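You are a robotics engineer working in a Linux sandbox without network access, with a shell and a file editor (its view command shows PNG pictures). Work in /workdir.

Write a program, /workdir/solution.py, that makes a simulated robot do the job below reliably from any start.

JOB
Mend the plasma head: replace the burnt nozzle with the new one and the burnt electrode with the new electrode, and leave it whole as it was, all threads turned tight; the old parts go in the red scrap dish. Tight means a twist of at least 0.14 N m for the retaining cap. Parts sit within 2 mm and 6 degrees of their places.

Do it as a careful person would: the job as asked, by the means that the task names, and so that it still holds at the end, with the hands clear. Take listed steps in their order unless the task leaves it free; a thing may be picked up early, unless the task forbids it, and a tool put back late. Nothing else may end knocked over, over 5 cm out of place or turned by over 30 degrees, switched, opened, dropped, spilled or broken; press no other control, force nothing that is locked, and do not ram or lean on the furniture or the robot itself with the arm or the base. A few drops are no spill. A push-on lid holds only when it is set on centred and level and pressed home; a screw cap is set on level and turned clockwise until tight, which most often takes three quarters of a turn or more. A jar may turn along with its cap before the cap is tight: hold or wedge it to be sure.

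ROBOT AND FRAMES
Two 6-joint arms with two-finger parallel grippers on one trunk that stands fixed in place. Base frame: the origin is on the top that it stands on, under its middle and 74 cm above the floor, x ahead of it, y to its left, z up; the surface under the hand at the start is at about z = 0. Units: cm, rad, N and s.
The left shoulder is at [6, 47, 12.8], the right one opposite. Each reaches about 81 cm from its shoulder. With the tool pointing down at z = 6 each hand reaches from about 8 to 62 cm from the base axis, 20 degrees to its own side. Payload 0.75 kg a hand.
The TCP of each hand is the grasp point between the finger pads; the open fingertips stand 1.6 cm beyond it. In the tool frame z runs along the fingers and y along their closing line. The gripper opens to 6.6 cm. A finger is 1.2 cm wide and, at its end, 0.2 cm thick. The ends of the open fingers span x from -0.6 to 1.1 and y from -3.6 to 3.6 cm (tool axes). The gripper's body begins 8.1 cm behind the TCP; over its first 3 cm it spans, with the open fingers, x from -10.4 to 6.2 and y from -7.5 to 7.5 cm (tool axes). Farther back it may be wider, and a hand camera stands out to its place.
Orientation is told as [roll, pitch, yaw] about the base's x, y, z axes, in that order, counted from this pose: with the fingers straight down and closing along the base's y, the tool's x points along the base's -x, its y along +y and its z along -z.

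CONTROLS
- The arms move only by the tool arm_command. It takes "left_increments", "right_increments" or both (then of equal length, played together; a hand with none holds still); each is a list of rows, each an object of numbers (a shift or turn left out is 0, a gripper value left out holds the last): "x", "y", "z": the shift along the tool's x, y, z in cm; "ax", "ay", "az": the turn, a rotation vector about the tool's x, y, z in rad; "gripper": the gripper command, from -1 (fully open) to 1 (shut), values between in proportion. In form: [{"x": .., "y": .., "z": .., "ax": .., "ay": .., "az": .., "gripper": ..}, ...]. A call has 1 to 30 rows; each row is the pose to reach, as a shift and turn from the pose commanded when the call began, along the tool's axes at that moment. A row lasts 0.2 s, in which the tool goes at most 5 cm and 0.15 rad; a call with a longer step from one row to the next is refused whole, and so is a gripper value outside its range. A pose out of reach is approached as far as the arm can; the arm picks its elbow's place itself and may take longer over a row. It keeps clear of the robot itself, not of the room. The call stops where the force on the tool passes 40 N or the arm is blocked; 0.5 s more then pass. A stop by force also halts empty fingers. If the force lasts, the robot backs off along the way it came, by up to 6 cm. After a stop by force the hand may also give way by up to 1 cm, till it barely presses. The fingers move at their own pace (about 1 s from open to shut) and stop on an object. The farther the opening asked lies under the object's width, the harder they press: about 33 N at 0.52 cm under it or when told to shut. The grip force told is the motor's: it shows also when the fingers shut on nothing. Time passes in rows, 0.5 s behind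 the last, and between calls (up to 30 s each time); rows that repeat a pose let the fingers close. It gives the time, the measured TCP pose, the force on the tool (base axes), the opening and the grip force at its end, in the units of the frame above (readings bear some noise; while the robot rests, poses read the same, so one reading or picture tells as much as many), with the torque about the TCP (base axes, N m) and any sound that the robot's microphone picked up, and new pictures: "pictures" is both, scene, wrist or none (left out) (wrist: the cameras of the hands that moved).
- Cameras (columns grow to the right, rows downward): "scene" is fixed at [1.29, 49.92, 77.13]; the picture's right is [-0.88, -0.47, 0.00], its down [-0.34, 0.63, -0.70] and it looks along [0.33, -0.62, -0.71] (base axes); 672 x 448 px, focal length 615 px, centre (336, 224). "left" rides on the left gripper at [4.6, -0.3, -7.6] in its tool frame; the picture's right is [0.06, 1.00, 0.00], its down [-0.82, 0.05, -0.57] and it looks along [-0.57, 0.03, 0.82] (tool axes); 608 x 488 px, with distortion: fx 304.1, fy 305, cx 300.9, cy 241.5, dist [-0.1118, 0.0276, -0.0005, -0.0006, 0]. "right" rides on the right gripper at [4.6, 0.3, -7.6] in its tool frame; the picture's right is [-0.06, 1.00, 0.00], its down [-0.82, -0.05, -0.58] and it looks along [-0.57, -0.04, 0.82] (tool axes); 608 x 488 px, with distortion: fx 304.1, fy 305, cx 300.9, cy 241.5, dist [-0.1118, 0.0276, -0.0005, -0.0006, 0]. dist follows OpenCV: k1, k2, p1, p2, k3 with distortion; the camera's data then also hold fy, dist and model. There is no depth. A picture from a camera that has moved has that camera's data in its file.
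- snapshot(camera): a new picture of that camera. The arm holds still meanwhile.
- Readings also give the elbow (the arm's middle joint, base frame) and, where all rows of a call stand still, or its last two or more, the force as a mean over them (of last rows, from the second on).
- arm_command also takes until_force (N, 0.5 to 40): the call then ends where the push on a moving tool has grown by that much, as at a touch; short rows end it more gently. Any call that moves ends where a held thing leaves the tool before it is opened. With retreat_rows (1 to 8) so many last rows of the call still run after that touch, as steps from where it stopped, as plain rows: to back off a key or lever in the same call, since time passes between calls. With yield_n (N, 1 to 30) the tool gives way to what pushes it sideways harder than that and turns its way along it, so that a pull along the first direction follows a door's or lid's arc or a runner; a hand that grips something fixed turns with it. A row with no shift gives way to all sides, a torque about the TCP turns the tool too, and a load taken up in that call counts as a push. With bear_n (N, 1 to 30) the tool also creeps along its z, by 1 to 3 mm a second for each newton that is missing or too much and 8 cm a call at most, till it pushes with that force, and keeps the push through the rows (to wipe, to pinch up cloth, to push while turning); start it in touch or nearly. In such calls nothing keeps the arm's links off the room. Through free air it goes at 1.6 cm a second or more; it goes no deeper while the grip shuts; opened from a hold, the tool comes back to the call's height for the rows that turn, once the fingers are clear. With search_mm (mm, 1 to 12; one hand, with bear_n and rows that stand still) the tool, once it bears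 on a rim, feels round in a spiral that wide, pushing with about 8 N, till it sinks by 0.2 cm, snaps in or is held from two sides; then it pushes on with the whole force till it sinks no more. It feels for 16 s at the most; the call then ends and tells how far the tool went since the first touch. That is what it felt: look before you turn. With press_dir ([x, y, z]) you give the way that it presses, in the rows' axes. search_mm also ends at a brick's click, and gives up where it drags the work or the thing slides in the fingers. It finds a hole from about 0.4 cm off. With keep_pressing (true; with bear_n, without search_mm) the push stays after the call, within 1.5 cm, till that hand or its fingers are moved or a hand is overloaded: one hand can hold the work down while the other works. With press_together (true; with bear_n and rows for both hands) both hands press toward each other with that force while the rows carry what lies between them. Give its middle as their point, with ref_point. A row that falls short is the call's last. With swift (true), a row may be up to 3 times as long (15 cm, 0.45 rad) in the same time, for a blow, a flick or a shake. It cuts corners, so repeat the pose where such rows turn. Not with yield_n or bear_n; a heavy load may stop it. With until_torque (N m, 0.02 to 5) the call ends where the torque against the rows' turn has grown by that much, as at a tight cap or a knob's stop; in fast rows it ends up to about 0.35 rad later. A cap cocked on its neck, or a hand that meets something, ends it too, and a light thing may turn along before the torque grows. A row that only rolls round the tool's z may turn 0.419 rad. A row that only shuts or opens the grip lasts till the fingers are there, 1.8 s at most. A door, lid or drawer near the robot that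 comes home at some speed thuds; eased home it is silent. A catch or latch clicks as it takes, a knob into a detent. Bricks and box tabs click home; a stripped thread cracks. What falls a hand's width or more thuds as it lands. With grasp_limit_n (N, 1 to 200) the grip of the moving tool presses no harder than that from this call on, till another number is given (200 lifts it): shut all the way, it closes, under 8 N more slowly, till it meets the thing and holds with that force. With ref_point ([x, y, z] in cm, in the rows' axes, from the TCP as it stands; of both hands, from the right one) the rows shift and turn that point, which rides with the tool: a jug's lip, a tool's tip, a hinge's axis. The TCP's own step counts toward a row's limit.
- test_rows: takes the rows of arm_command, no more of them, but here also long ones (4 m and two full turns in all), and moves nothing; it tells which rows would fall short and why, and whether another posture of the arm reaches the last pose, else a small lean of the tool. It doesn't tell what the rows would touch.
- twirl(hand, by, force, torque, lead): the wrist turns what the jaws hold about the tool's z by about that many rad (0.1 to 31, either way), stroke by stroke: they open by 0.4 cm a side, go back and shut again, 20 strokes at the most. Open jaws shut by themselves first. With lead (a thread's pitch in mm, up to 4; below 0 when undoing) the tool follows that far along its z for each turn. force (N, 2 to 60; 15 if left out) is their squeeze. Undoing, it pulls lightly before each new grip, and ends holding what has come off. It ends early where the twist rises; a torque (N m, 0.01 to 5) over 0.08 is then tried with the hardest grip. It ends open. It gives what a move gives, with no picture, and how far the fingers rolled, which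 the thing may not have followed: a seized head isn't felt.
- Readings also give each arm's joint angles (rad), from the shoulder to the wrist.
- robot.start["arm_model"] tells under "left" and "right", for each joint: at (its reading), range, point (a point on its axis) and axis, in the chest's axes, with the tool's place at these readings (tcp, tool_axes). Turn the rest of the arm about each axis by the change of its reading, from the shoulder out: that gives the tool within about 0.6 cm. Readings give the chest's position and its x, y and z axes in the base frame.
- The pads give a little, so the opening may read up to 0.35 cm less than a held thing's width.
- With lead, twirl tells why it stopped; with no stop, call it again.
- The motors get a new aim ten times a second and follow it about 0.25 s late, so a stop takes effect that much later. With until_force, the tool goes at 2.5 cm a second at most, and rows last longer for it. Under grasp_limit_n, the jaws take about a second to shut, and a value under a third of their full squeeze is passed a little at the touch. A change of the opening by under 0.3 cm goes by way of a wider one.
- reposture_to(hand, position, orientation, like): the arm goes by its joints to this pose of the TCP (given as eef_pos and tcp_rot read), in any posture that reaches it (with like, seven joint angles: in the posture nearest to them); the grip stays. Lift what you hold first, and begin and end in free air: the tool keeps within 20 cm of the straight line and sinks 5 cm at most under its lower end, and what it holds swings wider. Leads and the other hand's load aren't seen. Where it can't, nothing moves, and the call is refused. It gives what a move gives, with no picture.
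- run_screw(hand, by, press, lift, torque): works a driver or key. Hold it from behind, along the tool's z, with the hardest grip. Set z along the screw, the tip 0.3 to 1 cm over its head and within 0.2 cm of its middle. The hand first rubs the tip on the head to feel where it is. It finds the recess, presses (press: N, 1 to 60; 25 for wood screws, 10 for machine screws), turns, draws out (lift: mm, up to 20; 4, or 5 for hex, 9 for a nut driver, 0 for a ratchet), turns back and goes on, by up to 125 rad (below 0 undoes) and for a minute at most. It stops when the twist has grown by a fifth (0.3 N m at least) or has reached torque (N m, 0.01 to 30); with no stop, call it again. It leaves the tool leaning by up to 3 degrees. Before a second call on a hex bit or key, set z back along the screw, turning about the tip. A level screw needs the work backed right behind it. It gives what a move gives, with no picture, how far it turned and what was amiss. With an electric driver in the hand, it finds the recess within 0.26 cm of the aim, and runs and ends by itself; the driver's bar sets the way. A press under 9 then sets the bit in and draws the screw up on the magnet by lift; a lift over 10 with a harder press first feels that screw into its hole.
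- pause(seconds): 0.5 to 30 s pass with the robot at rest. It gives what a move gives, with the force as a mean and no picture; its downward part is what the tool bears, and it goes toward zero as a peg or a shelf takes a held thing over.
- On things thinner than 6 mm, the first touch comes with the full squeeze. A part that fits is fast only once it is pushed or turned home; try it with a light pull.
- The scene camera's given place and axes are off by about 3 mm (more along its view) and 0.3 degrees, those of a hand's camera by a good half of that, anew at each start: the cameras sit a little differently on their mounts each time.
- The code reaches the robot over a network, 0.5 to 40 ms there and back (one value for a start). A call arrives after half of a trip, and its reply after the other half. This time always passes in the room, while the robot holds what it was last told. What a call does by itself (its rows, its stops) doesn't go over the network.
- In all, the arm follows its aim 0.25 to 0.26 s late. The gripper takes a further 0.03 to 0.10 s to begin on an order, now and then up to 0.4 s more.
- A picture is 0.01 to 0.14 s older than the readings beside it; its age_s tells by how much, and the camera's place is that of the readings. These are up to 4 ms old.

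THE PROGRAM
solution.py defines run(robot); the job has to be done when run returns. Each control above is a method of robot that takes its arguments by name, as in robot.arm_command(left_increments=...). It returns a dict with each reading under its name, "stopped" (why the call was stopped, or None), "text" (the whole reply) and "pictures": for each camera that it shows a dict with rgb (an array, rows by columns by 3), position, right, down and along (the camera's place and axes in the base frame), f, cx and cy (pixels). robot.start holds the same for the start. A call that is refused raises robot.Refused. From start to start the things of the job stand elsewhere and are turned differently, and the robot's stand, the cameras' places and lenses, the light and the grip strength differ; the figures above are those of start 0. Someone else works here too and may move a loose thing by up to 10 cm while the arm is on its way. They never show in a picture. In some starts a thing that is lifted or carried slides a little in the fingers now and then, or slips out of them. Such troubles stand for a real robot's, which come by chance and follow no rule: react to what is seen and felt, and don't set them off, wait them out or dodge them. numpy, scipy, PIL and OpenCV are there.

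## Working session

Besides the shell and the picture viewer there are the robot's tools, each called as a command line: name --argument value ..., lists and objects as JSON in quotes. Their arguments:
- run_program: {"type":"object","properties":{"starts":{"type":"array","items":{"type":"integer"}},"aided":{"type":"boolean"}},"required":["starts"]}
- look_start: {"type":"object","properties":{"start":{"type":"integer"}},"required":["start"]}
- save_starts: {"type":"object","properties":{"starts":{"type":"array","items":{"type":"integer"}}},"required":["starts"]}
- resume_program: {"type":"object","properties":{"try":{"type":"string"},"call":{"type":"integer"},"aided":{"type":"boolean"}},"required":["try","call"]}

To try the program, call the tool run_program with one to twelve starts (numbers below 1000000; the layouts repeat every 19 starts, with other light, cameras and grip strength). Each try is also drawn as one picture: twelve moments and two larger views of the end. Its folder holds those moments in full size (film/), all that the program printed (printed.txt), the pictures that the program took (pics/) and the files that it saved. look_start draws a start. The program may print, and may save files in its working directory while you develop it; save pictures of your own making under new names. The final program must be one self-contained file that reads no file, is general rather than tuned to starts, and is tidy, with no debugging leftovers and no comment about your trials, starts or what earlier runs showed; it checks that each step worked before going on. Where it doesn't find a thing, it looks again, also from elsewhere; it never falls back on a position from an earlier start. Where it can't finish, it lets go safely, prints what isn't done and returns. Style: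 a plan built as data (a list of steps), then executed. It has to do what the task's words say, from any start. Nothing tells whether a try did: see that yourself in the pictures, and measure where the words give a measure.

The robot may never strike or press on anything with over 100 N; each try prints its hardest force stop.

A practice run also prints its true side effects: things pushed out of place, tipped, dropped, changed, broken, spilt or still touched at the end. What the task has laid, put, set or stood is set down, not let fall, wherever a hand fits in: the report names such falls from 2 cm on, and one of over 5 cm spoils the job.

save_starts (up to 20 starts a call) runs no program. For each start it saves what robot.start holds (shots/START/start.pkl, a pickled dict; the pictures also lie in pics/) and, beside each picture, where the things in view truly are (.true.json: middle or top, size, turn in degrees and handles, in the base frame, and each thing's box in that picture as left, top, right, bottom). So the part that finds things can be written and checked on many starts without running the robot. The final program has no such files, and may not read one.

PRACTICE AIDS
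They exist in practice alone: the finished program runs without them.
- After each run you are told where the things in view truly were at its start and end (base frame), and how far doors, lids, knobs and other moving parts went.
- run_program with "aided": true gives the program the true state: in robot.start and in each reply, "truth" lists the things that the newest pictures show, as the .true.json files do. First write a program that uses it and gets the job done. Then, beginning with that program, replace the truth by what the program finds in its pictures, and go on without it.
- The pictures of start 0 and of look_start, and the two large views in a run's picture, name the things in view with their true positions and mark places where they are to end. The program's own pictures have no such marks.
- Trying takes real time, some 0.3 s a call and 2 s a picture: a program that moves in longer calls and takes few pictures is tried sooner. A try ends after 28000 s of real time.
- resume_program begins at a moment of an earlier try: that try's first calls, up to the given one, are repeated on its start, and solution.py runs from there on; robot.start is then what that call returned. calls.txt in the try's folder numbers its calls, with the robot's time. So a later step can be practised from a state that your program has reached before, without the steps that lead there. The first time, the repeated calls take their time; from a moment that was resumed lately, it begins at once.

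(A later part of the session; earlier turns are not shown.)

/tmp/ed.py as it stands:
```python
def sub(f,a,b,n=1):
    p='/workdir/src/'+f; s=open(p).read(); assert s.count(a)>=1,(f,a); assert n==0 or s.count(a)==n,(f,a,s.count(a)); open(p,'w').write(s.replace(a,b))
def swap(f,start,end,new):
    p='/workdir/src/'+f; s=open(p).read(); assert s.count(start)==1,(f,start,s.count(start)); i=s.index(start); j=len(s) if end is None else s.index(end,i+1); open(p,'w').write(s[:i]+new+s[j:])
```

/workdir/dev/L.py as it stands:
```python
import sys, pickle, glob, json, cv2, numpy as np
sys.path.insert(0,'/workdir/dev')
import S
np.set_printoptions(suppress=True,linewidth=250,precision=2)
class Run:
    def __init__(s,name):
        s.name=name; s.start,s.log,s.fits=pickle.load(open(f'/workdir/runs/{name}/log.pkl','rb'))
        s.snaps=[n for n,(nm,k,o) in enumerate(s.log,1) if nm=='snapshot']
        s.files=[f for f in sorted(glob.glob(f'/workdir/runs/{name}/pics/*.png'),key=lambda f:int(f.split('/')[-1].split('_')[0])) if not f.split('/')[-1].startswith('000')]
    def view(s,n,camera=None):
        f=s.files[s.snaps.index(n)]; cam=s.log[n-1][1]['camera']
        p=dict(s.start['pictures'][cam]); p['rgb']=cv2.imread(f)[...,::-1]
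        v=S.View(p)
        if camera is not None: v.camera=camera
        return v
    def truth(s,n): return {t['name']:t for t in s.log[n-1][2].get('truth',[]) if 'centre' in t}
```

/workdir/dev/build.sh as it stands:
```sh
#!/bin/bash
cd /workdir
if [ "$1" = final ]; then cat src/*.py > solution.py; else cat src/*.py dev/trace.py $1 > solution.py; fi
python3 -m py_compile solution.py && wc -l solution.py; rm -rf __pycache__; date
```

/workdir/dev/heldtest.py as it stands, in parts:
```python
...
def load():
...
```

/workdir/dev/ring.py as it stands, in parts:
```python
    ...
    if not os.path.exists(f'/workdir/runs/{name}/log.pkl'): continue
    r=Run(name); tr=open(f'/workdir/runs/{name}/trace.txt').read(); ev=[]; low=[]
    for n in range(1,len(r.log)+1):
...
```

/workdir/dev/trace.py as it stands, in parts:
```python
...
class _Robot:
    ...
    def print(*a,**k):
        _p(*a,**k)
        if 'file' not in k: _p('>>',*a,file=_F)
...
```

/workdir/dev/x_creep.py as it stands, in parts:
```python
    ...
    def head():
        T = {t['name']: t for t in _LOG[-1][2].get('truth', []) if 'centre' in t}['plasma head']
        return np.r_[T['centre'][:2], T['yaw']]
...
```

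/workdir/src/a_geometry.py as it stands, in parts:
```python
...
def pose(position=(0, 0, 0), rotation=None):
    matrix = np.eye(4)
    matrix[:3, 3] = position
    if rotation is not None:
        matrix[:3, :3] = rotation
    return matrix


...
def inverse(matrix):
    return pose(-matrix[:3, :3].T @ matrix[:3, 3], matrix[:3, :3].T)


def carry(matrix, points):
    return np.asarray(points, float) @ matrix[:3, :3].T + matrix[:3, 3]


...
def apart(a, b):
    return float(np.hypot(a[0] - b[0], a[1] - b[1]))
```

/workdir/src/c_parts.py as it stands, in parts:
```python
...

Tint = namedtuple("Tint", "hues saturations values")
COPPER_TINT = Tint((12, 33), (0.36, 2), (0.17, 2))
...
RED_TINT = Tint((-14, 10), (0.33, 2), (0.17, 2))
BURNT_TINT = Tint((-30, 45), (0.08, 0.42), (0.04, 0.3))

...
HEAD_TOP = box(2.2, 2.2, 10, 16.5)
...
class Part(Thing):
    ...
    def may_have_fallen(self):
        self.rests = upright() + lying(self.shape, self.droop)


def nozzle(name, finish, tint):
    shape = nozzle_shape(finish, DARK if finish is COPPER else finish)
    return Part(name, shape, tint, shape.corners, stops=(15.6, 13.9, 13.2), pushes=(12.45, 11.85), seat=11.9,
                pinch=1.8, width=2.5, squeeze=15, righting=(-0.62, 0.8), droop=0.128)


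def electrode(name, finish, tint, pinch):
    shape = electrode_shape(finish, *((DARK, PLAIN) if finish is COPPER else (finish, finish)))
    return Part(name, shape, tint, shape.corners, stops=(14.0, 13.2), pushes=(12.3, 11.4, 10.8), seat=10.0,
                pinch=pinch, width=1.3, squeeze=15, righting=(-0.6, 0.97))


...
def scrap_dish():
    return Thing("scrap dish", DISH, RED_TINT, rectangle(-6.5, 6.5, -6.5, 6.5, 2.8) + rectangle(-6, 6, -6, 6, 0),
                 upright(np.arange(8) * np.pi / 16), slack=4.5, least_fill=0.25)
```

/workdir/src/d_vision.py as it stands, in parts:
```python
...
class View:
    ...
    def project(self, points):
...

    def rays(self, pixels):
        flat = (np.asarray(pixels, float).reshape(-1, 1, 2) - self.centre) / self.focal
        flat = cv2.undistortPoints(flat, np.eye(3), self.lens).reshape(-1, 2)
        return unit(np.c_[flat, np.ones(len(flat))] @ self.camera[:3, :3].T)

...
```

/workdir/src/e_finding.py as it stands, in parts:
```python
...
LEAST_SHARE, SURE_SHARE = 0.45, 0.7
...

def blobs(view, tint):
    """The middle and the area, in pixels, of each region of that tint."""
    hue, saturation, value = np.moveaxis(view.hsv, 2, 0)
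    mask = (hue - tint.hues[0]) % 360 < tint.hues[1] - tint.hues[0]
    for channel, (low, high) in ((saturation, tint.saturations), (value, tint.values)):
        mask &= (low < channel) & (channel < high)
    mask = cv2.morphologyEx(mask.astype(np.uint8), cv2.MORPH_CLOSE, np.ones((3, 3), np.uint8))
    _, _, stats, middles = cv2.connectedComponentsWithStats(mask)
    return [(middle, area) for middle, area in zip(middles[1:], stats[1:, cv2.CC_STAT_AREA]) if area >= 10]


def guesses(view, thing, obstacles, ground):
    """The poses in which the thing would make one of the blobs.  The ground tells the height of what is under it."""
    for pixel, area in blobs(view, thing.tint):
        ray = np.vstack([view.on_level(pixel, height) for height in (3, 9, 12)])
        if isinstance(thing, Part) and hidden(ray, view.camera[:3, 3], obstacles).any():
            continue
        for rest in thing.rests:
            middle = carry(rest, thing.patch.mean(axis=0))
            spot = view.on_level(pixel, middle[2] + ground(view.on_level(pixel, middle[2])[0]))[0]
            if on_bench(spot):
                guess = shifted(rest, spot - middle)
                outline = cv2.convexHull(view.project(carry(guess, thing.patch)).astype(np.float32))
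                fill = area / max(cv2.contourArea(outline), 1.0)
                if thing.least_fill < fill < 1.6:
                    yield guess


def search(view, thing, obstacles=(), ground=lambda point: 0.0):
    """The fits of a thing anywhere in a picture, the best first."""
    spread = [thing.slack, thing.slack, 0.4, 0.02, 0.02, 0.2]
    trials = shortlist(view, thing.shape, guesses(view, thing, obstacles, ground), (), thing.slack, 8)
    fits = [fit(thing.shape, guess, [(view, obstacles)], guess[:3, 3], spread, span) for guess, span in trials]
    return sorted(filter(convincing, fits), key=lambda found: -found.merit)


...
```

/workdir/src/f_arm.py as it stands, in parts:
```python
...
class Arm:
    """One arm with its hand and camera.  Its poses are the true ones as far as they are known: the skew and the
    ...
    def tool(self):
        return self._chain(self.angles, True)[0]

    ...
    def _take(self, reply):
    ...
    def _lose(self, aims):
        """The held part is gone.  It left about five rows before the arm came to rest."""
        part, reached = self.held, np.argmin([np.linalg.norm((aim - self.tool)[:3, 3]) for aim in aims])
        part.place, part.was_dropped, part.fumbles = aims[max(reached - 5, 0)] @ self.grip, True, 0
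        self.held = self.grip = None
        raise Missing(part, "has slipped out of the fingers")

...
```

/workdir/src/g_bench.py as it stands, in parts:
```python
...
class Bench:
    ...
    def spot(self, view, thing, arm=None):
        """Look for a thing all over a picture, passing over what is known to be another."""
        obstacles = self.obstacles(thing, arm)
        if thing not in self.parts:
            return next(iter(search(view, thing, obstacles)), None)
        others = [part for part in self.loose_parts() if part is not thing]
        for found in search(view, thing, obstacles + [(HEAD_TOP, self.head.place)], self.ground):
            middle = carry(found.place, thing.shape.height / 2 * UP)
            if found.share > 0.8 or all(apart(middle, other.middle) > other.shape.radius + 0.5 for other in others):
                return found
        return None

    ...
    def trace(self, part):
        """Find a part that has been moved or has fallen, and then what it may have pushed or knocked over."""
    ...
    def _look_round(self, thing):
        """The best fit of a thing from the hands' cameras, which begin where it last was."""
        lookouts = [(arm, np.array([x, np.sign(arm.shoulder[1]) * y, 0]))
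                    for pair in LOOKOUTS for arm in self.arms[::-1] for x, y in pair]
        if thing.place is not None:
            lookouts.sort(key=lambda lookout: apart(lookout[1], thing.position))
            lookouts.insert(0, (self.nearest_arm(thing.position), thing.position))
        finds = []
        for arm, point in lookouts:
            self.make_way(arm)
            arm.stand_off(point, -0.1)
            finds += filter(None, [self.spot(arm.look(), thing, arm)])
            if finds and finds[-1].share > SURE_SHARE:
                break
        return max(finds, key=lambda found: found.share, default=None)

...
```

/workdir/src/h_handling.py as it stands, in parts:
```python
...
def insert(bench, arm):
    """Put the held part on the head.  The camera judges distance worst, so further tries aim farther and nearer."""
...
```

```bash
cd /workdir && cp -r src /tmp/src_v19 && python3 - <<'E'
import sys; sys.path.insert(0,'/tmp')
from ed import *
swap('e_finding.py','def blobs(','def guesses(','''def blobs(view, tint, neighbours):
    """The middle and the area, in pixels, of each region of that tint, also without what the neighbours make up."""
    hue, saturation, value = np.moveaxis(view.hsv, 2, 0)
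    mask = (hue - tint.hues[0]) % 360 < tint.hues[1] - tint.hues[0]
    for channel, (low, high) in ((saturation, tint.saturations), (value, tint.values)):
        mask &= (low < channel) & (channel < high)
    whole = cv2.morphologyEx(mask.astype(np.uint8), cv2.MORPH_CLOSE, np.ones((3, 3), np.uint8))
    rest, found = whole.copy(), {}
    for neighbour in neighbours:
        cv2.fillConvexPoly(rest, view.outline(carry(neighbour.place, neighbour.patch)).round().astype(np.int32), 0)
    for mask in (whole, rest):
        mask = cv2.morphologyEx(mask, cv2.MORPH_OPEN, np.ones((tint.least_width,) * 2, np.uint8))
        _, _, stats, middles = cv2.connectedComponentsWithStats(mask)
        found.update(zip(map(tuple, middles[1:]), stats[1:, cv2.CC_STAT_AREA]))
    return [(middle, area) for middle, area in found.items() if area >= 10]


''')
sub('e_finding.py','def guesses(view, thing, obstacles, ground):','def guesses(view, thing, obstacles, ground, neighbours):')
sub('e_finding.py','blobs(view, thing.tint):','blobs(view, thing.tint, neighbours):')
sub('e_finding.py','''                outline = cv2.convexHull(view.project(carry(guess, thing.patch)).astype(np.float32))
                fill = area / max(cv2.contourArea(outline), 1.0)
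''','''                fill = area / max(cv2.contourArea(view.outline(carry(guess, thing.patch))), 1.0)
''')
sub('e_finding.py','ground=lambda point: 0.0):','ground=lambda point: 0.0, neighbours=()):')
sub('e_finding.py','guesses(view, thing, obstacles, ground), ()','guesses(view, thing, obstacles, ground, neighbours), ()')
sub('d_vision.py','''    def rays(self''','''    def outline(self, points):
        return cv2.convexHull(self.project(points).astype(np.float32))

    def rays(self''')
sub('c_parts.py','"hues saturations values")','"hues saturations values least_width", defaults=(1,))')
sub('c_parts.py','(0.04, 0.3))','(0.04, 0.3), least_width=5)')
sub('g_bench.py','''        for found in search(view, thing, obstacles + [(HEAD_TOP, self.head.place)], self.ground):
''','''        alike = [other for other in others if other.tint is thing.tint and (thing.was_dropped or thing.is_burnt)]
        for found in search(view, thing, obstacles + [(HEAD_TOP, self.head.place)], self.ground, alike):
''')
sub('g_bench.py','''            if finds and finds[-1].share > SURE_SHARE:
                break
        return max(finds, key=lambda found: found.share, default=None)''','''            if finds and finds[-1].share > SURE_SHARE and finds[-1].count > 65:
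                break
        return max(finds, key=lambda found: found.merit, default=None)''')
sub('f_arm.py','''        part.place, part.was_dropped, part.fumbles = aims[max(reached - 5, 0)] @ self.grip, True, 0
''','''        part.place, part.was_dropped = aims[max(reached - 5, 0)] @ self.grip, True
        part.fumbles += part.fumbles % 2
''')
E
cat dev/S.py; cat dev/fallen.py | head -50; grep -n "blobs\|guesses(\|search(" dev/*.py | head
```

```text
import glob as _g
exec(''.join(open(f).read() for f in sorted(_g.glob('/workdir/src/*.py'))))
import sys; sys.path.insert(0,'/workdir/dev')
from L import *
import time, collections
class Fake:
    class Refused(Exception): pass
    def __init__(s,n):
        r=Run(sorted(glob.glob(f'/workdir/runs/01[2-4]_start{n}'))[-1].split('/')[-1]); s.start=r.start
        k=[k for k in r.snaps if r.log[k-1][1]['camera']=='scene'][0]; s.T={}
        for j in r.snaps[:12][::-1]: s.T.update(r.truth(j))
        s.pic=dict(r.start['pictures']['scene']); s.pic['rgb']=cv2.imread(r.files[r.snaps.index(k)])[...,::-1]
    def snapshot(s,camera): return {'pictures':{'scene':s.pic}}
def bench_for(n):
    f=Fake(n); b=S.Bench(f); T=f.T
    at=lambda k: S.pose(np.array(T[k]['centre'])*[1,1,0],S.turn(np.radians(T[k].get('yaw',0))*S.UP))
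    b.put_head(at('plasma head')); b.dish.place=at('red scrap dish')
    for p in (b.new_nozzle,b.new_electrode):
        if p.name in T: p.place=at(p.name)
    for a in b.arms:
        a.stats=[]
        def send(aims,opening=None,a=a,**k):
            ang=a.angles; prev=a.aim
            for aim in aims:
                new=a._solve(aim,ang,False)
                if new is None: raise S.Trouble('ik')
                a.stats.append(np.r_[new,np.abs(new-ang).max()]); ang=new
            a.angles=ang; a.aim=aims[-1]
        def lead(path,a=a,old=a._lead):
            try: return old(path)
            except S.Trouble:
                ang=a.angles
                for i,t in enumerate(path):
                    new=a._solve(t,ang)
                    if new is None: print('   ik fail at',i,len(path),t[:3,3],'last joints',ang,'goal',path[-1][:3,3],a.reaches(path[-1])); break
                    ang=new
                raise
        a._lead=lead
        a._send=send; a.aim_is_exact=True
    return b
if __name__=='__main__':
    rng=np.random.default_rng(0); tally=collections.Counter(); worst=[]
    for n in map(int,sys.argv[1:]):
        b=bench_for(n); spots=b.free_spots()
        for k in range(12):
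            part=[b.new_electrode,b.new_nozzle,b.cap][k%3]; keep=part.place; b.mount(part,None)
            p=b.head.position+S.heading(rng.uniform(0,6.28))*rng.uniform(10,18)
            if p[0]>42 or S.apart(p,b.dish.position)<11: continue
            part.may_have_fallen(); part.place=S.shifted(part.rests[rng.integers(1,25)],p); part.place=S.shifted(part.place,(p-part.middle)*[1,1,0])
            story=[]; dbg=[]; t=time.time()
            for hop in range(3):
                plans=((spot,S.plan_carry(b,part,spot)) for spot in spots)
dev/ring.py:8:        T=r.truth(n); s=T.get('swirl ring'); m=re.search(r'^ *%d t\d+ \w n\d+ (\w+<\w+<\w+).* w (\S+)'%n,tr,re.M)
dev/t.py:18:        d=S.search(v,S.scrap_dish()); ob=[(S.DISH_WALLS,d[0].place)] if d else []
dev/t.py:19:        fs=S.search(v,part,ob,lambda p:c[2]-1.3 if c[2]<2 else 0.4)
dev/t2.py:13:    x=S.search(v,part,(),lambda p:c[2]-1.3 if c[2]<2 else 0.4)[int(i)]
dev/t3.py:14:        v=view_of(r,n); c=r.truth(n)['burnt nozzle']['centre']; d=S.search(v,S.scrap_dish()); ob=[(S.DISH_WALLS,d[0].place)] if d else []
dev/t3.py:15:        fs=[x for x in S.search(v,part,ob,lambda p:c[2]-1.3 if c[2]<2 else 0.4) if S.apart(S.carry(x.place,2*S.UP),c)<2]
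dev/wrench.py:6:    if not re.search('take_hold|undo|meets_twist',who): continue
```

```bash
cd /workdir && cat dev/t3.py | head -12; cat > /tmp/t4.py <<'E'
import sys; sys.path.insert(0,'/workdir/dev')
from L import *
import re
def view_of(r,n):
    f=r.files[r.snaps.index(n)]; p=json.load(open(f[:-4]+'.json')); p['rgb']=cv2.imread(f)[...,::-1]; return p
for name in sys.argv[1:]:
    r=Run(name); tr=open(f'/workdir/runs/{name}/trace.txt').read()
    print(name, sorted(glob.glob(f'/workdir/runs/{name}/pics/*'))[:4])
    break
E
python3 /tmp/t4.py 031_start61
```

```text
import sys; sys.path.insert(0,'/workdir/dev')
from L import *
cases=[('030_start71',(80,82,94,98,114)),('030_start61',(90,92,114,131,133)),('030_start62',(90,118,142)),('030_start64',(109,111,116)),('029_start61',(86,114)),('029_start62',(100,)),('029_start64',(90,94)),('028_start61',(80,))]
def view_of(r,n):
    f=[f for f in r.fits if f[0]==n]
    if f: return r.view(n,f[0][4])
    class F: start=r.start
    side=r.log[n-1][1]['camera']; a=S.Arm(F,side); a._take([o for nm,k,o in r.log[:n] if nm!='snapshot'][-1])
    return r.view(n,a.tool@a.mount)
part=S.nozzle('bn',S.SOOT,S.BURNT_TINT); part.may_have_fallen(); data=[]
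for run,ns in cases:
    r=Run(run)
031_start61 ['/workdir/runs/031_start61/pics/000_left.json', '/workdir/runs/031_start61/pics/000_left.png', '/workdir/runs/031_start61/pics/000_right.json', '/workdir/runs/031_start61/pics/000_right.png']
```

```bash
cd /workdir && cat > dev/t4.py <<'E'
import sys; sys.path.insert(0,'/workdir/dev')
from L import *
import re
def view_of(r,n):
    f=[f for f in r.fits if f[0]==n]
    if f: return r.view(n,f[0][4]),None
    class F: start=r.start
    side=r.log[n-1][1]['camera']; a=S.Arm(F,side); a._take([o for nm,k,o in r.log[:n] if nm!='snapshot'][-1])
    ref=[f for f in r.fits if f[0]<n and f[1].startswith('see_loose')][-1]; m=ref[0]
    if r.log[m-1][1]['camera']==side:
        b=S.Arm(F,side); b._take([o for nm,k,o in r.log[:m] if nm!='snapshot'][-1]); mount=S.inverse(b.tool)@ref[4]
    else: mount=a.mount
    return r.view(n,a.tool@mount),a
for name in sys.argv[1:]:
    r=Run(name); tr=open(f'/workdir/runs/{name}/trace.txt').read()
    ns=[int(n) for n in re.findall(r'^ *(\d+) snapshot left.*\n *spot burnt electrode',tr,re.M)]
    for n in ns[:26]:
        T=r.truth(n); v,a=view_of(r,n)
        if 'burnt electrode' not in T: continue
        noz=S.nozzle('bn',S.SOOT,S.BURNT_TINT); noz.may_have_fallen(); el=S.electrode('be',S.SOOT,S.BURNT_TINT,3.5); el.may_have_fallen()
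        noz.place=[f for f in r.fits if f[0]<n and f[1].startswith('see_loose<scrap') and len(f[2])>100 and S.apart(f[3][:3,3],T.get('burnt nozzle',T['burnt electrode'])['centre'])<3.2 and f[0]<ns[0]][-1][3] if 'burnt nozzle' in T else S.pose()
        d=S.search(v,S.scrap_dish()); ob=[(S.DISH_WALLS,d[0].place)] if d else []
        c=T['burnt electrode']['centre']
        fs=S.search(v,el,ob,lambda p:0.4 if c[2]>.9 else 0,[noz])
        print(name,n,c,[('%.2f/%d'%(f.share,f.count),round(S.apart(S.carry(f.place,2.3*S.UP),c),1)) for f in fs[:3]])
E
python3 dev/t4.py 031_start61 031_start71 > /tmp/o1 2>&1 & python3 dev/t4.py 031_start62 > /tmp/o2 2>&1; wait; cat /tmp/o1 /tmp/o2 | cut -c1-150
```

```text
031_start61 205 [22.4, 21.1, 0.7] [('1.00/136', 0.4), ('1.00/136', 0.4), ('1.00/136', 0.4)]
031_start61 209 [22.4, 21.1, 0.7] [('0.69/75', 0.1)]
031_start61 232 [29.5, 28.3, 1.0] [('0.73/102', 0.1), ('0.73/102', 0.1), ('0.77/92', 0.4)]
031_start61 248 [31.8, 26.1, 1.0] [('0.84/113', 0.1), ('0.84/113', 0.1), ('0.84/112', 0.1)]
031_start61 280 [31.8, 26.1, 1.0] []
031_start61 288 [31.8, 26.1, 1.0] []
031_start61 295 [31.8, 26.1, 1.0] [('0.88/120', 0.2), ('0.88/120', 0.2), ('0.88/120', 0.2)]
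031_start61 310 [31.8, 26.1, 1.0] [('0.91/123', 0.1), ('0.90/122', 0.1), ('0.90/122', 0.1)]
031_start61 312 [31.8, 26.1, 1.0] [('0.92/124', 0.2), ('0.92/124', 0.2), ('0.92/124', 0.2)]
031_start61 318 [31.8, 26.1, 1.0] [('0.73/88', 0.1), ('0.65/88', 0.1), ('0.64/87', 0.1)]
031_start61 320 [31.8, 26.1, 1.0] [('0.88/121', 0.1), ('0.88/121', 0.1), ('0.78/107', 0.0)]
031_start61 323 [31.8, 26.1, 1.0] [('0.88/119', 0.2), ('0.88/119', 0.2), ('0.88/119', 0.2)]
031_start61 335 [31.8, 26.1, 1.0] [('0.90/123', 0.1), ('0.89/121', 0.1), ('0.72/98', 0.0)]
031_start61 351 [31.8, 26.0, 1.1] [('0.88/120', 0.1), ('0.88/120', 0.1), ('0.88/120', 0.1)]
031_start61 353 [31.8, 26.0, 1.1] [('0.94/127', 0.0), ('0.94/127', 0.0), ('0.94/127', 0.0)]
031_start61 355 [31.8, 26.0, 1.1] [('0.88/121', 0.1), ('0.88/121', 0.1), ('0.80/109', 0.0)]
031_start61 358 [31.8, 26.0, 1.1] [('0.90/123', 0.1), ('0.90/122', 0.1), ('0.90/122', 0.1)]
031_start61 368 [31.8, 26.0, 1.1] [('0.88/119', 0.1), ('0.88/119', 0.1), ('0.88/119', 0.1)]
031_start61 370 [31.8, 26.0, 1.1] [('0.93/124', 0.1), ('0.92/123', 0.1), ('0.91/122', 0.1)]
031_start61 372 [31.8, 26.0, 1.1] [('0.72/86', 0.1), ('0.70/84', 0.1), ('0.57/78', 0.1)]
031_start61 374 [31.8, 26.0, 1.1] [('0.88/121', 0.1), ('0.88/121', 0.1), ('0.80/109', 0.1)]
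031_start61 377 [31.8, 26.0, 1.1] [('0.89/121', 0.1), ('0.89/121', 0.1), ('0.88/120', 0.1)]
031_start61 391 [31.8, 26.0, 1.1] [('0.91/124', 0.1), ('0.90/122', 0.1), ('0.71/97', 0.1)]
031_start61 413 [30.5, 28.5, 1.0] [('0.88/121', 0.2), ('0.87/121', 0.2), ('0.80/111', 0.1)]
031_start61 431 [30.0, 19.2, 1.8] [('0.82/93', 0.2), ('0.81/91', 0.2), ('0.78/87', 0.2)]
031_start61 434 [30.0, 19.2, 1.8] [('0.88/99', 0.4), ('0.86/96', 0.4), ('0.75/82', 0.4)]
031_start71 208 [35.4, 22.9, 0.7] [('1.00/135', 0.2), ('1.00/135', 0.2), ('1.00/135', 0.2)]
031_start71 211 [35.4, 22.9, 0.7] [('1.00/120', 0.1), ('1.00/120', 0.1), ('1.00/120', 0.1)]
031_start71 215 [35.4, 22.9, 0.7] [('0.97/116', 0.1), ('0.79/108', 0.0), ('0.79/108', 0.0)]
031_start71 238 [23.2, 28.4, 1.1] [('0.70/84', 0.1), ('0.66/90', 0.2), ('0.65/78', 0.1)]
031_start71 240 [23.2, 28.4, 1.1] []
031_start71 248 [23.2, 28.4, 1.1] [('0.96/131', 0.0), ('0.96/131', 0.0), ('0.96/131', 0.0)]
031_start71 251 [23.2, 28.4, 1.1] [('1.00/136', 0.2), ('1.00/136', 0.2), ('1.00/136', 0.2)]
031_start71 255 [23.2, 28.4, 1.1] [('0.83/99', 0.1), ('0.82/98', 0.1), ('0.80/95', 0.1)]
031_start71 272 [27.8, 26.7, 1.1] [('0.94/128', 0.1), ('0.93/127', 0.1), ('0.93/126', 0.1)]
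031_start71 274 [27.8, 26.7, 1.1] [('0.88/122', 0.1), ('0.88/121', 0.1), ('0.88/121', 0.1)]
031_start71 276 [27.8, 26.7, 1.1] [('0.53/72', 0.2), ('0.51/71', 0.7), ('0.50/69', 0.2)]
031_start71 278 [27.8, 26.7, 1.1] [('0.99/135', 0.0), ('0.99/134', 0.0), ('0.99/134', 0.0)]
031_start71 284 [27.8, 26.7, 1.1] []
031_start71 286 [27.8, 26.7, 1.1] [('0.47/64', 20.5)]
031_start71 305 [27.8, 26.7, 1.1] [('0.96/131', 0.1), ('0.96/131', 0.1), ('0.96/131', 0.1)]
031_start71 313 [27.8, 26.7, 1.1] [('0.94/128', 0.0), ('0.93/127', 0.0), ('0.93/126', 0.0)]
031_start71 315 [27.8, 26.7, 1.1] [('0.95/131', 0.1), ('0.95/131', 0.1), ('0.94/130', 0.0)]
031_start71 317 [27.8, 26.7, 1.1] [('0.96/131', 0.0), ('0.96/131', 0.0), ('0.96/131', 0.0)]
031_start71 323 [27.8, 26.7, 1.1] []
031_start71 325 [27.8, 26.7, 1.1] [('0.47/63', 20.5)]
031_start71 327 [27.8, 26.7, 1.1] [('0.57/78', 0.2), ('0.56/77', 0.2), ('0.54/74', 0.1)]
031_start71 335 [27.8, 26.7, 1.1] []
031_start71 346 [27.8, 26.7, 1.1] [('0.93/128', 0.1), ('0.92/127', 0.0), ('0.92/127', 0.1)]
031_start71 352 [27.8, 26.7, 1.1] [('0.46/55', 7.2)]
031_start71 356 [27.8, 26.7, 1.1] [('1.00/137', 0.1), ('1.00/137', 0.1), ('1.00/137', 0.1)]
031_start62 222 [24.3, 14.0, 1.0] [('0.99/131', 0.6), ('0.99/131', 0.6), ('0.99/130', 0.6)]
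031_start62 225 [24.3, 14.0, 1.0] [('1.00/131', 0.6), ('1.00/130', 0.6), ('1.00/130', 0.6)]
031_start62 229 [24.3, 14.0, 1.0] []
031_start62 254 [25.0, 19.1, 1.0] [('0.95/128', 0.7), ('0.93/126', 0.7), ('0.93/125', 0.7)]
031_start62 256 [25.0, 19.1, 1.0] []
031_start62 262 [25.0, 19.1, 1.0] [('0.89/122', 0.8), ('0.89/122', 0.8), ('0.89/122', 0.8)]
031_start62 264 [25.0, 19.1, 1.0] [('0.65/61', 6.3), ('0.65/60', 6.3)]
031_start62 266 [25.0, 19.1, 1.0] [('0.91/64', 0.6), ('0.87/65', 0.6), ('0.53/46', 1.1)]
031_start62 275 [25.0, 19.1, 1.0] [('0.92/126', 0.7), ('0.91/125', 0.7), ('0.91/125', 0.7)]
031_start62 283 [25.0, 19.1, 1.0] [('0.94/128', 0.7), ('0.94/128', 0.7), ('0.94/128', 0.7)]
031_start62 289 [25.0, 19.1, 1.0] [('0.90/123', 0.8), ('0.90/123', 0.8), ('0.88/121', 0.8)]
031_start62 291 [25.0, 19.1, 1.0] [('0.46/64', 4.9)]
031_start62 293 [25.0, 19.1, 1.0] []
031_start62 299 [25.0, 19.1, 1.0] [('0.69/49', 6.2)]
031_start62 305 [25.0, 19.1, 1.0] []
031_start62 307 [25.0, 19.1, 1.0] []
031_start62 310 [25.0, 19.1, 1.0] [('0.91/124', 0.7), ('0.91/124', 0.7), ('0.91/124', 0.7)]
031_start62 312 [25.0, 19.1, 1.0] [('0.90/123', 0.7), ('0.90/123', 0.7), ('0.90/123', 0.7)]
031_start62 314 [25.0, 19.1, 1.0] [('0.90/123', 0.8), ('0.89/122', 0.8), ('0.89/122', 0.8)]
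031_start62 316 [25.0, 19.1, 1.0] [('0.72/99', 0.6), ('0.72/98', 0.6), ('0.53/72', 2.0)]
031_start62 322 [25.0, 19.1, 1.0] []
031_start62 325 [25.0, 19.1, 1.0] [('0.91/125', 0.7), ('0.91/125', 0.7), ('0.91/124', 0.7)]
031_start62 329 [25.0, 19.1, 1.0] [('0.89/123', 0.7), ('0.89/123', 0.7), ('0.89/123', 0.7)]
031_start62 331 [25.0, 19.1, 1.0] [('0.90/123', 0.7), ('0.90/123', 0.7), ('0.90/123', 0.7)]
031_start62 333 [25.0, 19.1, 1.0] [('0.46/62', 2.0)]
031_start62 339 [25.0, 19.1, 1.0] []
```

```bash
cd /workdir && dev/build.sh
```

```text
1942 solution.py
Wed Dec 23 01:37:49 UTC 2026
```

run_program --starts '[61,65,71,26,38,39,72,73,74,75,76,77]' --aided true

```text
start 61: the program ran to its end; ended at 374 s after 261 calls; force stops 0; side effects: none; picture: runs/032_start61/film.png
truly, at the start (base frame, cm): plasma head middle [33.8, 10.4, 5.6], turned -103.0 degrees; new electrode middle [38.4, -20.7, 2.8], turned 72.0 degrees; new nozzle middle [9.0, -8.3, 2.0], turned -101.0 degrees; retaining cap middle [33.8, 10.4, 12.3], turned -103.0 degrees; burnt nozzle middle [33.8, 10.4, 13.9], turned -103.0 degrees; red scrap dish top [31.6, 27.5, 0.4], turned -99.0 degrees; green spares tray middle [34.0, -16.2, 1.2], turned -120.0 degrees; red scrap dish middle [31.6, 27.5, 1.4], turned -99.0 degrees; die spring middle [12.0, 13.0, 1.1], turned -85.0 degrees; die spring middle [10.0, -21.0, 1.1], turned -99.0 degrees; head leaflet middle [60.7, 10.7, 13.3], turned -91.0 degrees; insulating bush middle [22.0, 49.0, 1.3], turned -94.0 degrees
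truly, at the end (base frame, cm): plasma head middle [33.8, 10.4, 5.6], turned -103.0 degrees; new nozzle middle [33.8, 10.3, 13.9], turned -162.0 degrees; retaining cap middle [33.8, 10.4, 12.3], turned -103.0 degrees; burnt nozzle middle [33.8, 25.8, 2.4], turned -86.0 degrees; burnt electrode middle [30.5, 28.4, 2.7], turned -89.0 degrees; red scrap dish top [31.6, 27.5, 0.4], turned -99.0 degrees; insulating bush middle [22.0, 49.0, 1.3], turned -94.0 degrees; red scrap dish middle [31.6, 27.5, 1.4], turned -99.0 degrees; green spares tray middle [34.0, -16.2, 1.2], turned -120.0 degrees; die spring middle [10.0, -21.0, 1.1], turned -99.0 degrees
The head is mended.

start 65: the program ran to its end; ended at 480 s after 312 calls; force stops 0; side effects: ts old electrode was dropped, not set down; picture: runs/032_start65/film.png
truly, at the start (base frame, cm): plasma head middle [37.9, -2.5, 5.6], turned -96.0 degrees; new electrode middle [26.6, -17.8, 2.8], turned 123.0 degrees; new nozzle middle [25.7, -31.2, 2.5], turned -88.0 degrees; retaining cap middle [37.9, -2.5, 12.3], turned -96.0 degrees; burnt nozzle middle [37.9, -2.5, 13.9], turned -96.0 degrees; red scrap dish top [28.7, 21.2, 0.4], turned -99.0 degrees; red scrap dish middle [28.7, 21.2, 1.4], turned -99.0 degrees; green spares tray middle [24.2, -26.4, 1.2], turned -61.0 degrees; die spring middle [12.0, 3.0, 1.1], turned -85.0 degrees; head leaflet middle [60.1, -5.4, 13.3], turned -85.0 degrees; die spring middle [10.0, -31.0, 1.1], turned -99.0 degrees; insulating bush middle [22.0, 39.0, 1.3], turned -94.0 degrees
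truly, at the end (base frame, cm): plasma head middle [38.2, -2.9, 5.6], turned -99.0 degrees; swirl ring middle [38.2, -2.9, 11.4], turned -97.0 degrees; new nozzle middle [38.2, -2.9, 13.9], turned -78.0 degrees; retaining cap middle [38.2, -2.9, 12.3], turned -46.0 degrees; burnt nozzle middle [30.8, 18.9, 2.4], turned -95.0 degrees; burnt electrode middle [30.2, 26.0, 1.1], turned -117.0 degrees; red scrap dish top [28.5, 21.2, 0.4], turned -100.0 degrees; insulating bush middle [22.0, 39.0, 1.3], turned -94.0 degrees; green spares tray middle [24.2, -26.4, 1.2], turned -61.0 degrees; red scrap dish middle [28.5, 21.2, 1.4], turned -100.0 degrees; die spring middle [10.0, -31.0, 1.1], turned -99.0 degrees
Trying to put the burnt electrode in the dish: the burnt electrode has slipped out of the fingers.
Trying to put the burnt electrode in the dish: the burnt electrode cannot be got at.
Trying to put the burnt electrode in the dish: the burnt electrode cannot be got at.
Trying to put the burnt electrode in the dish: the burnt electrode cannot be got at.
Trying to put the burnt electrode in the dish: the burnt electrode cannot be got at.
The burnt electrode has dropped into the dish, where the fingers do not fit round it.
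The head is mended.

start 71: the program ran to its end; ended at 369 s after 256 calls; force stops 0; side effects: none; picture: runs/032_start71/film.png
truly, at the start (base frame, cm): plasma head middle [39.7, 8.3, 5.6], turned -98.0 degrees; new electrode middle [15.4, 4.1, 2.3], turned 18.0 degrees; new nozzle middle [32.0, -26.3, 2.0], turned -167.0 degrees; retaining cap middle [39.7, 8.3, 12.3], turned -98.0 degrees; burnt nozzle middle [39.7, 8.3, 13.9], turned -98.0 degrees; red scrap dish top [25.3, 26.5, 0.4], turned -81.0 degrees; green spares tray middle [34.3, -11.2, 1.2], turned -89.0 degrees; red scrap dish middle [25.3, 26.5, 1.4], turned -81.0 degrees; die spring middle [12.0, 13.0, 1.1], turned -85.0 degrees; head leaflet middle [60.3, 8.7, 13.3], turned -92.0 degrees; insulating bush middle [22.0, 49.0, 1.3], turned -94.0 degrees
truly, at the end (base frame, cm): plasma head middle [39.7, 8.3, 5.6], turned -98.0 degrees; new nozzle middle [39.7, 8.3, 13.9], turned -107.0 degrees; retaining cap middle [39.7, 8.3, 12.3], turned -39.0 degrees; burnt nozzle middle [27.2, 24.5, 2.4], turned -90.0 degrees; burnt electrode middle [24.3, 27.5, 2.7], turned -97.0 degrees; red scrap dish top [25.3, 26.5, 0.4], turned -81.0 degrees; insulating bush middle [22.0, 49.0, 1.3], turned -94.0 degrees; red scrap dish middle [25.3, 26.5, 1.4], turned -81.0 degrees; green spares tray middle [34.3, -11.2, 1.2], turned -89.0 degrees
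The head is mended.

start 26: the program ran to its end; ended at 365 s after 250 calls; force stops 0; side effects: none; picture: runs/032_start26/film.png
truly, at the start (base frame, cm): plasma head middle [35.4, 7.9, 5.6], turned -146.0 degrees; new electrode middle [37.8, -17.2, 2.8], turned 6.0 degrees; new nozzle middle [28.1, -18.5, 2.5], turned -138.0 degrees; retaining cap middle [35.4, 7.9, 12.3], turned -146.0 degrees; burnt nozzle middle [35.4, 7.9, 13.9], turned -146.0 degrees; red scrap dish top [24.0, 27.0, 0.4], turned -95.0 degrees; green spares tray middle [34.9, -14.4, 1.2], turned -122.0 degrees; red scrap dish middle [24.0, 27.0, 1.4], turned -95.0 degrees; die spring middle [12.0, 13.0, 1.1], turned -85.0 degrees; head leaflet middle [59.6, 14.5, 13.3], turned -89.0 degrees; insulating bush middle [22.0, 49.0, 1.3], turned -94.0 degrees
truly, at the end (base frame, cm): plasma head middle [35.4, 7.9, 5.6], turned -146.0 degrees; new nozzle middle [35.4, 7.9, 13.9], turned -89.0 degrees; retaining cap middle [35.4, 7.9, 12.3], turned -145.0 degrees; burnt nozzle middle [26.0, 24.9, 2.4], turned -138.0 degrees; burnt electrode middle [23.0, 28.0, 2.7], turned -144.0 degrees; red scrap dish top [24.0, 27.0, 0.4], turned -95.0 degrees; insulating bush middle [22.0, 49.0, 1.3], turned -94.0 degrees; red scrap dish middle [24.0, 27.0, 1.4], turned -95.0 degrees; green spares tray middle [34.9, -14.4, 1.2], turned -122.0 degrees; head leaflet middle [59.6, 14.5, 13.3], turned -89.0 degrees; die spring middle [12.0, 13.0, 1.1], turned -85.0 degrees
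The head is mended.

start 38: the program ran to its end; ended at 373 s after 260 calls; force stops 0; side effects: none; picture: runs/032_start38/film.png
truly, at the start (base frame, cm): plasma head middle [30.6, -2.8, 5.6], turned -59.0 degrees; new electrode middle [34.3, -27.9, 2.8], turned -148.0 degrees; new nozzle middle [20.1, -20.7, 2.0], turned 42.0 degrees; retaining cap middle [30.6, -2.8, 12.3], turned -59.0 degrees; burnt nozzle middle [30.6, -2.8, 13.9], turned -59.0 degrees; red scrap dish top [30.1, 19.6, 0.4], turned -83.0 degrees; head leaflet middle [51.6, 8.1, 13.3], turned -92.0 degrees; red scrap dish middle [30.1, 19.6, 1.4], turned -83.0 degrees; green spares tray middle [36.2, -28.0, 1.2], turned -94.0 degrees; die spring middle [12.0, 3.0, 1.1], turned -85.0 degrees; die spring middle [10.0, -31.0, 1.1], turned -99.0 degrees; insulating bush middle [22.0, 39.0, 1.3], turned -94.0 degrees
truly, at the end (base frame, cm): plasma head middle [30.6, -2.8, 5.6], turned -59.0 degrees; new nozzle middle [30.6, -2.8, 13.9], turned 40.0 degrees; retaining cap middle [30.6, -2.8, 12.3], turned 5.0 degrees; burnt nozzle middle [31.8, 17.3, 2.4], turned -37.0 degrees; burnt electrode middle [29.0, 20.9, 2.7], turned -45.0 degrees; red scrap dish top [30.1, 19.6, 0.4], turned -83.0 degrees; insulating bush middle [22.0, 39.0, 1.3], turned -94.0 degrees; green spares tray middle [36.2, -28.0, 1.2], turned -94.0 degrees; die spring middle [10.0, -31.0, 1.1], turned -99.0 degrees; red scrap dish middle [30.1, 19.6, 1.4], turned -83.0 degrees
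Trying to put the burnt nozzle in the dish: the burnt nozzle has slipped out of the fingers.
The head is mended.

start 39: the program ran to its end; ended at 368 s after 270 calls; force stops 0; side effects: none; picture: runs/032_start39/film.png
truly, at the start (base frame, cm): plasma head middle [36.8, 7.8, 5.6], turned -86.0 degrees; new electrode middle [21.7, -26.0, 2.3], turned 176.0 degrees; new nozzle middle [15.5, -23.2, 2.0], turned -142.0 degrees; retaining cap middle [36.8, 7.8, 12.3], turned -86.0 degrees; burnt nozzle middle [36.8, 7.8, 13.9], turned -86.0 degrees; red scrap dish top [28.5, 27.7, 0.4], turned -63.0 degrees; green spares tray middle [33.9, -13.4, 1.2], turned -91.0 degrees; die spring middle [12.0, 13.0, 1.1], turned -85.0 degrees; red scrap dish middle [28.5, 27.7, 1.4], turned -63.0 degrees; head leaflet middle [59.4, 10.9, 13.3], turned -86.0 degrees
truly, at the end (base frame, cm): plasma head middle [36.8, 7.8, 5.6], turned -86.0 degrees; new nozzle middle [36.8, 7.8, 13.9], turned -108.0 degrees; retaining cap middle [36.8, 7.8, 12.3], turned -41.0 degrees; burnt nozzle middle [30.3, 25.6, 2.4], turned -96.0 degrees; burnt electrode middle [27.5, 28.8, 2.7], turned -75.0 degrees; red scrap dish top [28.5, 27.7, 0.4], turned -63.0 degrees; insulating bush middle [22.0, 49.0, 1.3], turned -94.0 degrees; red scrap dish middle [28.5, 27.7, 1.4], turned -63.0 degrees; green spares tray middle [33.9, -13.4, 1.2], turned -91.0 degrees
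The head is mended.

start 72: the program ran to its end; ended at 373 s after 263 calls; force stops 0; side effects: none; picture: runs/032_start72/film.png
truly, at the start (base frame, cm): plasma head middle [20.7, 1.5, 5.6], turned -88.0 degrees; new electrode middle [28.0, -12.7, 2.3], turned 83.0 degrees; new nozzle middle [33.2, -12.9, 2.0], turned -102.0 degrees; retaining cap middle [20.7, 1.5, 12.3], turned -88.0 degrees; burnt nozzle middle [20.7, 1.5, 13.9], turned -88.0 degrees; red scrap dish top [28.4, 17.8, 0.4], turned -85.0 degrees; red scrap dish middle [28.4, 17.8, 1.4], turned -85.0 degrees; green spares tray middle [37.6, -28.1, 1.2], turned -63.0 degrees; head leaflet middle [55.0, 7.7, 13.3], turned -101.0 degrees; die spring middle [12.0, 3.0, 1.1], turned -85.0 degrees; insulating bush middle [22.0, 39.0, 1.3], turned -94.0 degrees; die spring middle [10.0, -31.0, 1.1], turned -99.0 degrees
truly, at the end (base frame, cm): plasma head middle [20.7, 1.5, 5.6], turned -88.0 degrees; new nozzle middle [20.8, 1.6, 13.9], turned -81.0 degrees; retaining cap middle [20.7, 1.5, 12.3], turned -88.0 degrees; burnt nozzle middle [30.3, 15.6, 2.4], turned -65.0 degrees; burnt electrode middle [27.6, 18.9, 2.7], turned -67.0 degrees; red scrap dish top [28.4, 17.8, 0.4], turned -85.0 degrees; insulating bush middle [22.0, 39.0, 1.3], turned -94.0 degrees; green spares tray middle [37.6, -28.1, 1.2], turned -63.0 degrees; die spring middle [10.0, -31.0, 1.1], turned -99.0 degrees; red scrap dish middle [28.4, 17.8, 1.4], turned -85.0 degrees
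The head is mended.

start 73: the program ran to its end; ended at 362 s after 248 calls; force stops 0; side effects: none; picture: runs/032_start73/film.png
truly, at the start (base frame, cm): plasma head middle [30.1, 9.7, 5.6], turned -96.0 degrees; new electrode middle [30.7, -21.3, 2.8], turned 51.0 degrees; new nozzle middle [13.3, 8.2, 2.0], turned 20.0 degrees; retaining cap middle [30.1, 9.7, 12.3], turned -96.0 degrees; burnt nozzle middle [30.1, 9.7, 13.9], turned -96.0 degrees; red scrap dish top [35.6, 30.9, 0.4], turned -75.0 degrees; red scrap dish middle [35.6, 30.9, 1.4], turned -75.0 degrees; green spares tray middle [27.6, -18.0, 1.2], turned -77.0 degrees; head leaflet middle [56.4, 6.1, 13.3], turned -87.0 degrees; die spring middle [12.0, 13.0, 1.1], turned -85.0 degrees; die spring middle [10.0, -21.0, 1.1], turned -99.0 degrees
truly, at the end (base frame, cm): plasma head middle [30.1, 9.7, 5.6], turned -97.0 degrees; new nozzle middle [30.1, 9.8, 13.9], turned -58.0 degrees; retaining cap middle [30.1, 9.7, 12.3], turned -32.0 degrees; red scrap dish middle [35.6, 30.9, 1.4], turned -75.0 degrees; green spares tray middle [27.6, -18.0, 1.2], turned -77.0 degrees; die spring middle [10.0, -21.0, 1.1], turned -99.0 degrees
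The head is mended.

start 74: the program ran to its end; ended at 359 s after 252 calls; force stops 0; side effects: none; picture: runs/032_start74/film.png
truly, at the start (base frame, cm): plasma head middle [35.6, -1.2, 5.6], turned -48.0 degrees; new electrode middle [14.5, -10.9, 2.3], turned -1.0 degrees; new nozzle middle [27.9, -26.8, 2.5], turned -118.0 degrees; retaining cap middle [35.6, -1.2, 12.3], turned -48.0 degrees; burnt nozzle middle [35.6, -1.2, 13.9], turned -48.0 degrees; red scrap dish top [31.1, 20.5, 0.4], turned -98.0 degrees; green spares tray middle [34.5, -25.3, 1.2], turned -124.0 degrees; red scrap dish middle [31.1, 20.5, 1.4], turned -98.0 degrees; die spring middle [12.0, 3.0, 1.1], turned -85.0 degrees; head leaflet middle [61.5, -4.4, 13.3], turned -88.0 degrees; die spring middle [10.0, -31.0, 1.1], turned -99.0 degrees
truly, at the end (base frame, cm): plasma head middle [35.5, -1.2, 5.6], turned -48.0 degrees; new nozzle middle [35.5, -1.2, 13.9], turned -100.0 degrees; retaining cap middle [35.5, -1.2, 12.3], turned 32.0 degrees; burnt nozzle middle [33.1, 18.5, 2.4], turned -33.0 degrees; burnt electrode middle [30.1, 21.6, 2.7], turned -35.0 degrees; red scrap dish top [31.1, 20.5, 0.4], turned -98.0 degrees; green spares tray middle [34.5, -25.3, 1.2], turned -124.0 degrees; red scrap dish middle [31.1, 20.5, 1.4], turned -98.0 degrees; die spring middle [10.0, -31.0, 1.1], turned -99.0 degrees
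The head is mended.

start 75: the program ran to its end; ended at 532 s after 376 calls; force stops 0; side effects: none; picture: runs/032_start75/film.png
truly, at the start (base frame, cm): plasma head middle [21.9, 7.1, 5.6], turned -74.0 degrees; new electrode middle [32.1, -13.0, 2.8], turned 67.0 degrees; new nozzle middle [27.4, -27.7, 2.0], turned 169.0 degrees; retaining cap middle [21.9, 7.1, 12.3], turned -74.0 degrees; burnt nozzle middle [21.9, 7.1, 13.9], turned -74.0 degrees; red scrap dish top [27.3, 30.0, 0.4], turned -81.0 degrees; green spares tray middle [26.9, -17.2, 1.2], turned -86.0 degrees; red scrap dish middle [27.3, 30.0, 1.4], turned -81.0 degrees; die spring middle [12.0, 13.0, 1.1], turned -85.0 degrees; head leaflet middle [61.0, 18.7, 13.3], turned -87.0 degrees; die spring middle [10.0, -21.0, 1.1], turned -99.0 degrees; insulating bush middle [22.0, 49.0, 1.3], turned -94.0 degrees
truly, at the end (base frame, cm): plasma head middle [22.1, 7.4, 5.6], turned -72.0 degrees; new nozzle middle [22.1, 7.4, 13.9], turned -166.0 degrees; retaining cap middle [22.1, 7.4, 12.3], turned -12.0 degrees; burnt nozzle middle [29.4, 28.1, 2.4], turned -43.0 degrees; burnt electrode middle [26.2, 31.0, 2.7], turned -45.0 degrees; red scrap dish top [27.3, 30.0, 0.4], turned -81.0 degrees; insulating bush middle [22.0, 49.0, 1.3], turned -94.0 degrees; red scrap dish middle [27.3, 30.0, 1.4], turned -81.0 degrees; green spares tray middle [26.9, -17.2, 1.2], turned -86.0 degrees; die spring middle [10.0, -21.0, 1.1], turned -99.0 degrees; head leaflet middle [61.0, 18.7, 13.3], turned -87.0 degrees
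Trying to put the new nozzle on: the new nozzle has slipped out of the fingers.
The head is mended.

start 76: the program ran to its end; ended at 393 s after 283 calls; force stops 0; side effects: none; picture: runs/032_start76/film.png
truly, at the start (base frame, cm): plasma head middle [30.6, -2.8, 5.6], turned -59.0 degrees; new electrode middle [34.3, -27.9, 2.8], turned -148.0 degrees; new nozzle middle [20.1, -20.7, 2.0], turned 42.0 degrees; retaining cap middle [30.6, -2.8, 12.3], turned -59.0 degrees; burnt nozzle middle [30.6, -2.8, 13.9], turned -59.0 degrees; red scrap dish top [30.1, 19.6, 0.4], turned -83.0 degrees; head leaflet middle [51.6, 8.1, 13.3], turned -92.0 degrees; red scrap dish middle [30.1, 19.6, 1.4], turned -83.0 degrees; green spares tray middle [36.2, -28.0, 1.2], turned -94.0 degrees; die spring middle [12.0, 3.0, 1.1], turned -85.0 degrees; die spring middle [10.0, -31.0, 1.1], turned -99.0 degrees; insulating bush middle [22.0, 39.0, 1.3], turned -94.0 degrees
truly, at the end (base frame, cm): plasma head middle [30.6, -2.8, 5.6], turned -59.0 degrees; new nozzle middle [30.6, -2.8, 14.0], turned 45.0 degrees; retaining cap middle [30.6, -2.8, 12.3], turned 2.0 degrees; burnt nozzle middle [31.7, 17.6, 2.4], turned -44.0 degrees; burnt electrode middle [29.0, 20.9, 2.7], turned -42.0 degrees; red scrap dish top [30.1, 19.6, 0.4], turned -83.0 degrees; insulating bush middle [22.0, 39.0, 1.3], turned -94.0 degrees; green spares tray middle [36.2, -28.0, 1.2], turned -94.0 degrees; die spring middle [10.0, -31.0, 1.1], turned -99.0 degrees; red scrap dish middle [30.1, 19.6, 1.4], turned -83.0 degrees
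Trying to put the burnt electrode in the dish: the burnt electrode has slipped out of the fingers.
The head is mended.

start 77: the program ran to its end; ended at 371 s after 265 calls; force stops 0; side effects: none; picture: runs/032_start77/film.png
truly, at the start (base frame, cm): plasma head middle [36.8, 7.8, 5.6], turned -86.0 degrees; new nozzle middle [15.5, -23.2, 2.0], turned -142.0 degrees; retaining cap middle [36.8, 7.8, 12.3], turned -86.0 degrees; burnt nozzle middle [36.8, 7.8, 13.9], turned -86.0 degrees; red scrap dish top [28.5, 27.7, 0.4], turned -63.0 degrees; green spares tray middle [33.9, -13.4, 1.2], turned -91.0 degrees; red scrap dish middle [28.5, 27.7, 1.4], turned -63.0 degrees; die spring middle [12.0, 13.0, 1.1], turned -85.0 degrees; head leaflet middle [59.4, 10.9, 13.3], turned -86.0 degrees; die spring middle [10.0, -21.0, 1.1], turned -99.0 degrees; insulating bush middle [22.0, 49.0, 1.3], turned -94.0 degrees
truly, at the end (base frame, cm): plasma head middle [36.8, 7.8, 5.6], turned -86.0 degrees; new nozzle middle [36.8, 7.8, 13.9], turned -109.0 degrees; retaining cap middle [36.8, 7.8, 12.3], turned -23.0 degrees; burnt nozzle middle [30.8, 25.7, 2.4], turned -94.0 degrees; burnt electrode middle [27.4, 28.7, 2.7], turned -75.0 degrees; red scrap dish top [28.5, 27.7, 0.4], turned -63.0 degrees; insulating bush middle [22.0, 49.0, 1.3], turned -94.0 degrees; red scrap dish middle [28.5, 27.7, 1.4], turned -63.0 degrees; green spares tray middle [33.9, -13.4, 1.2], turned -91.0 degrees
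The head is mended.
```

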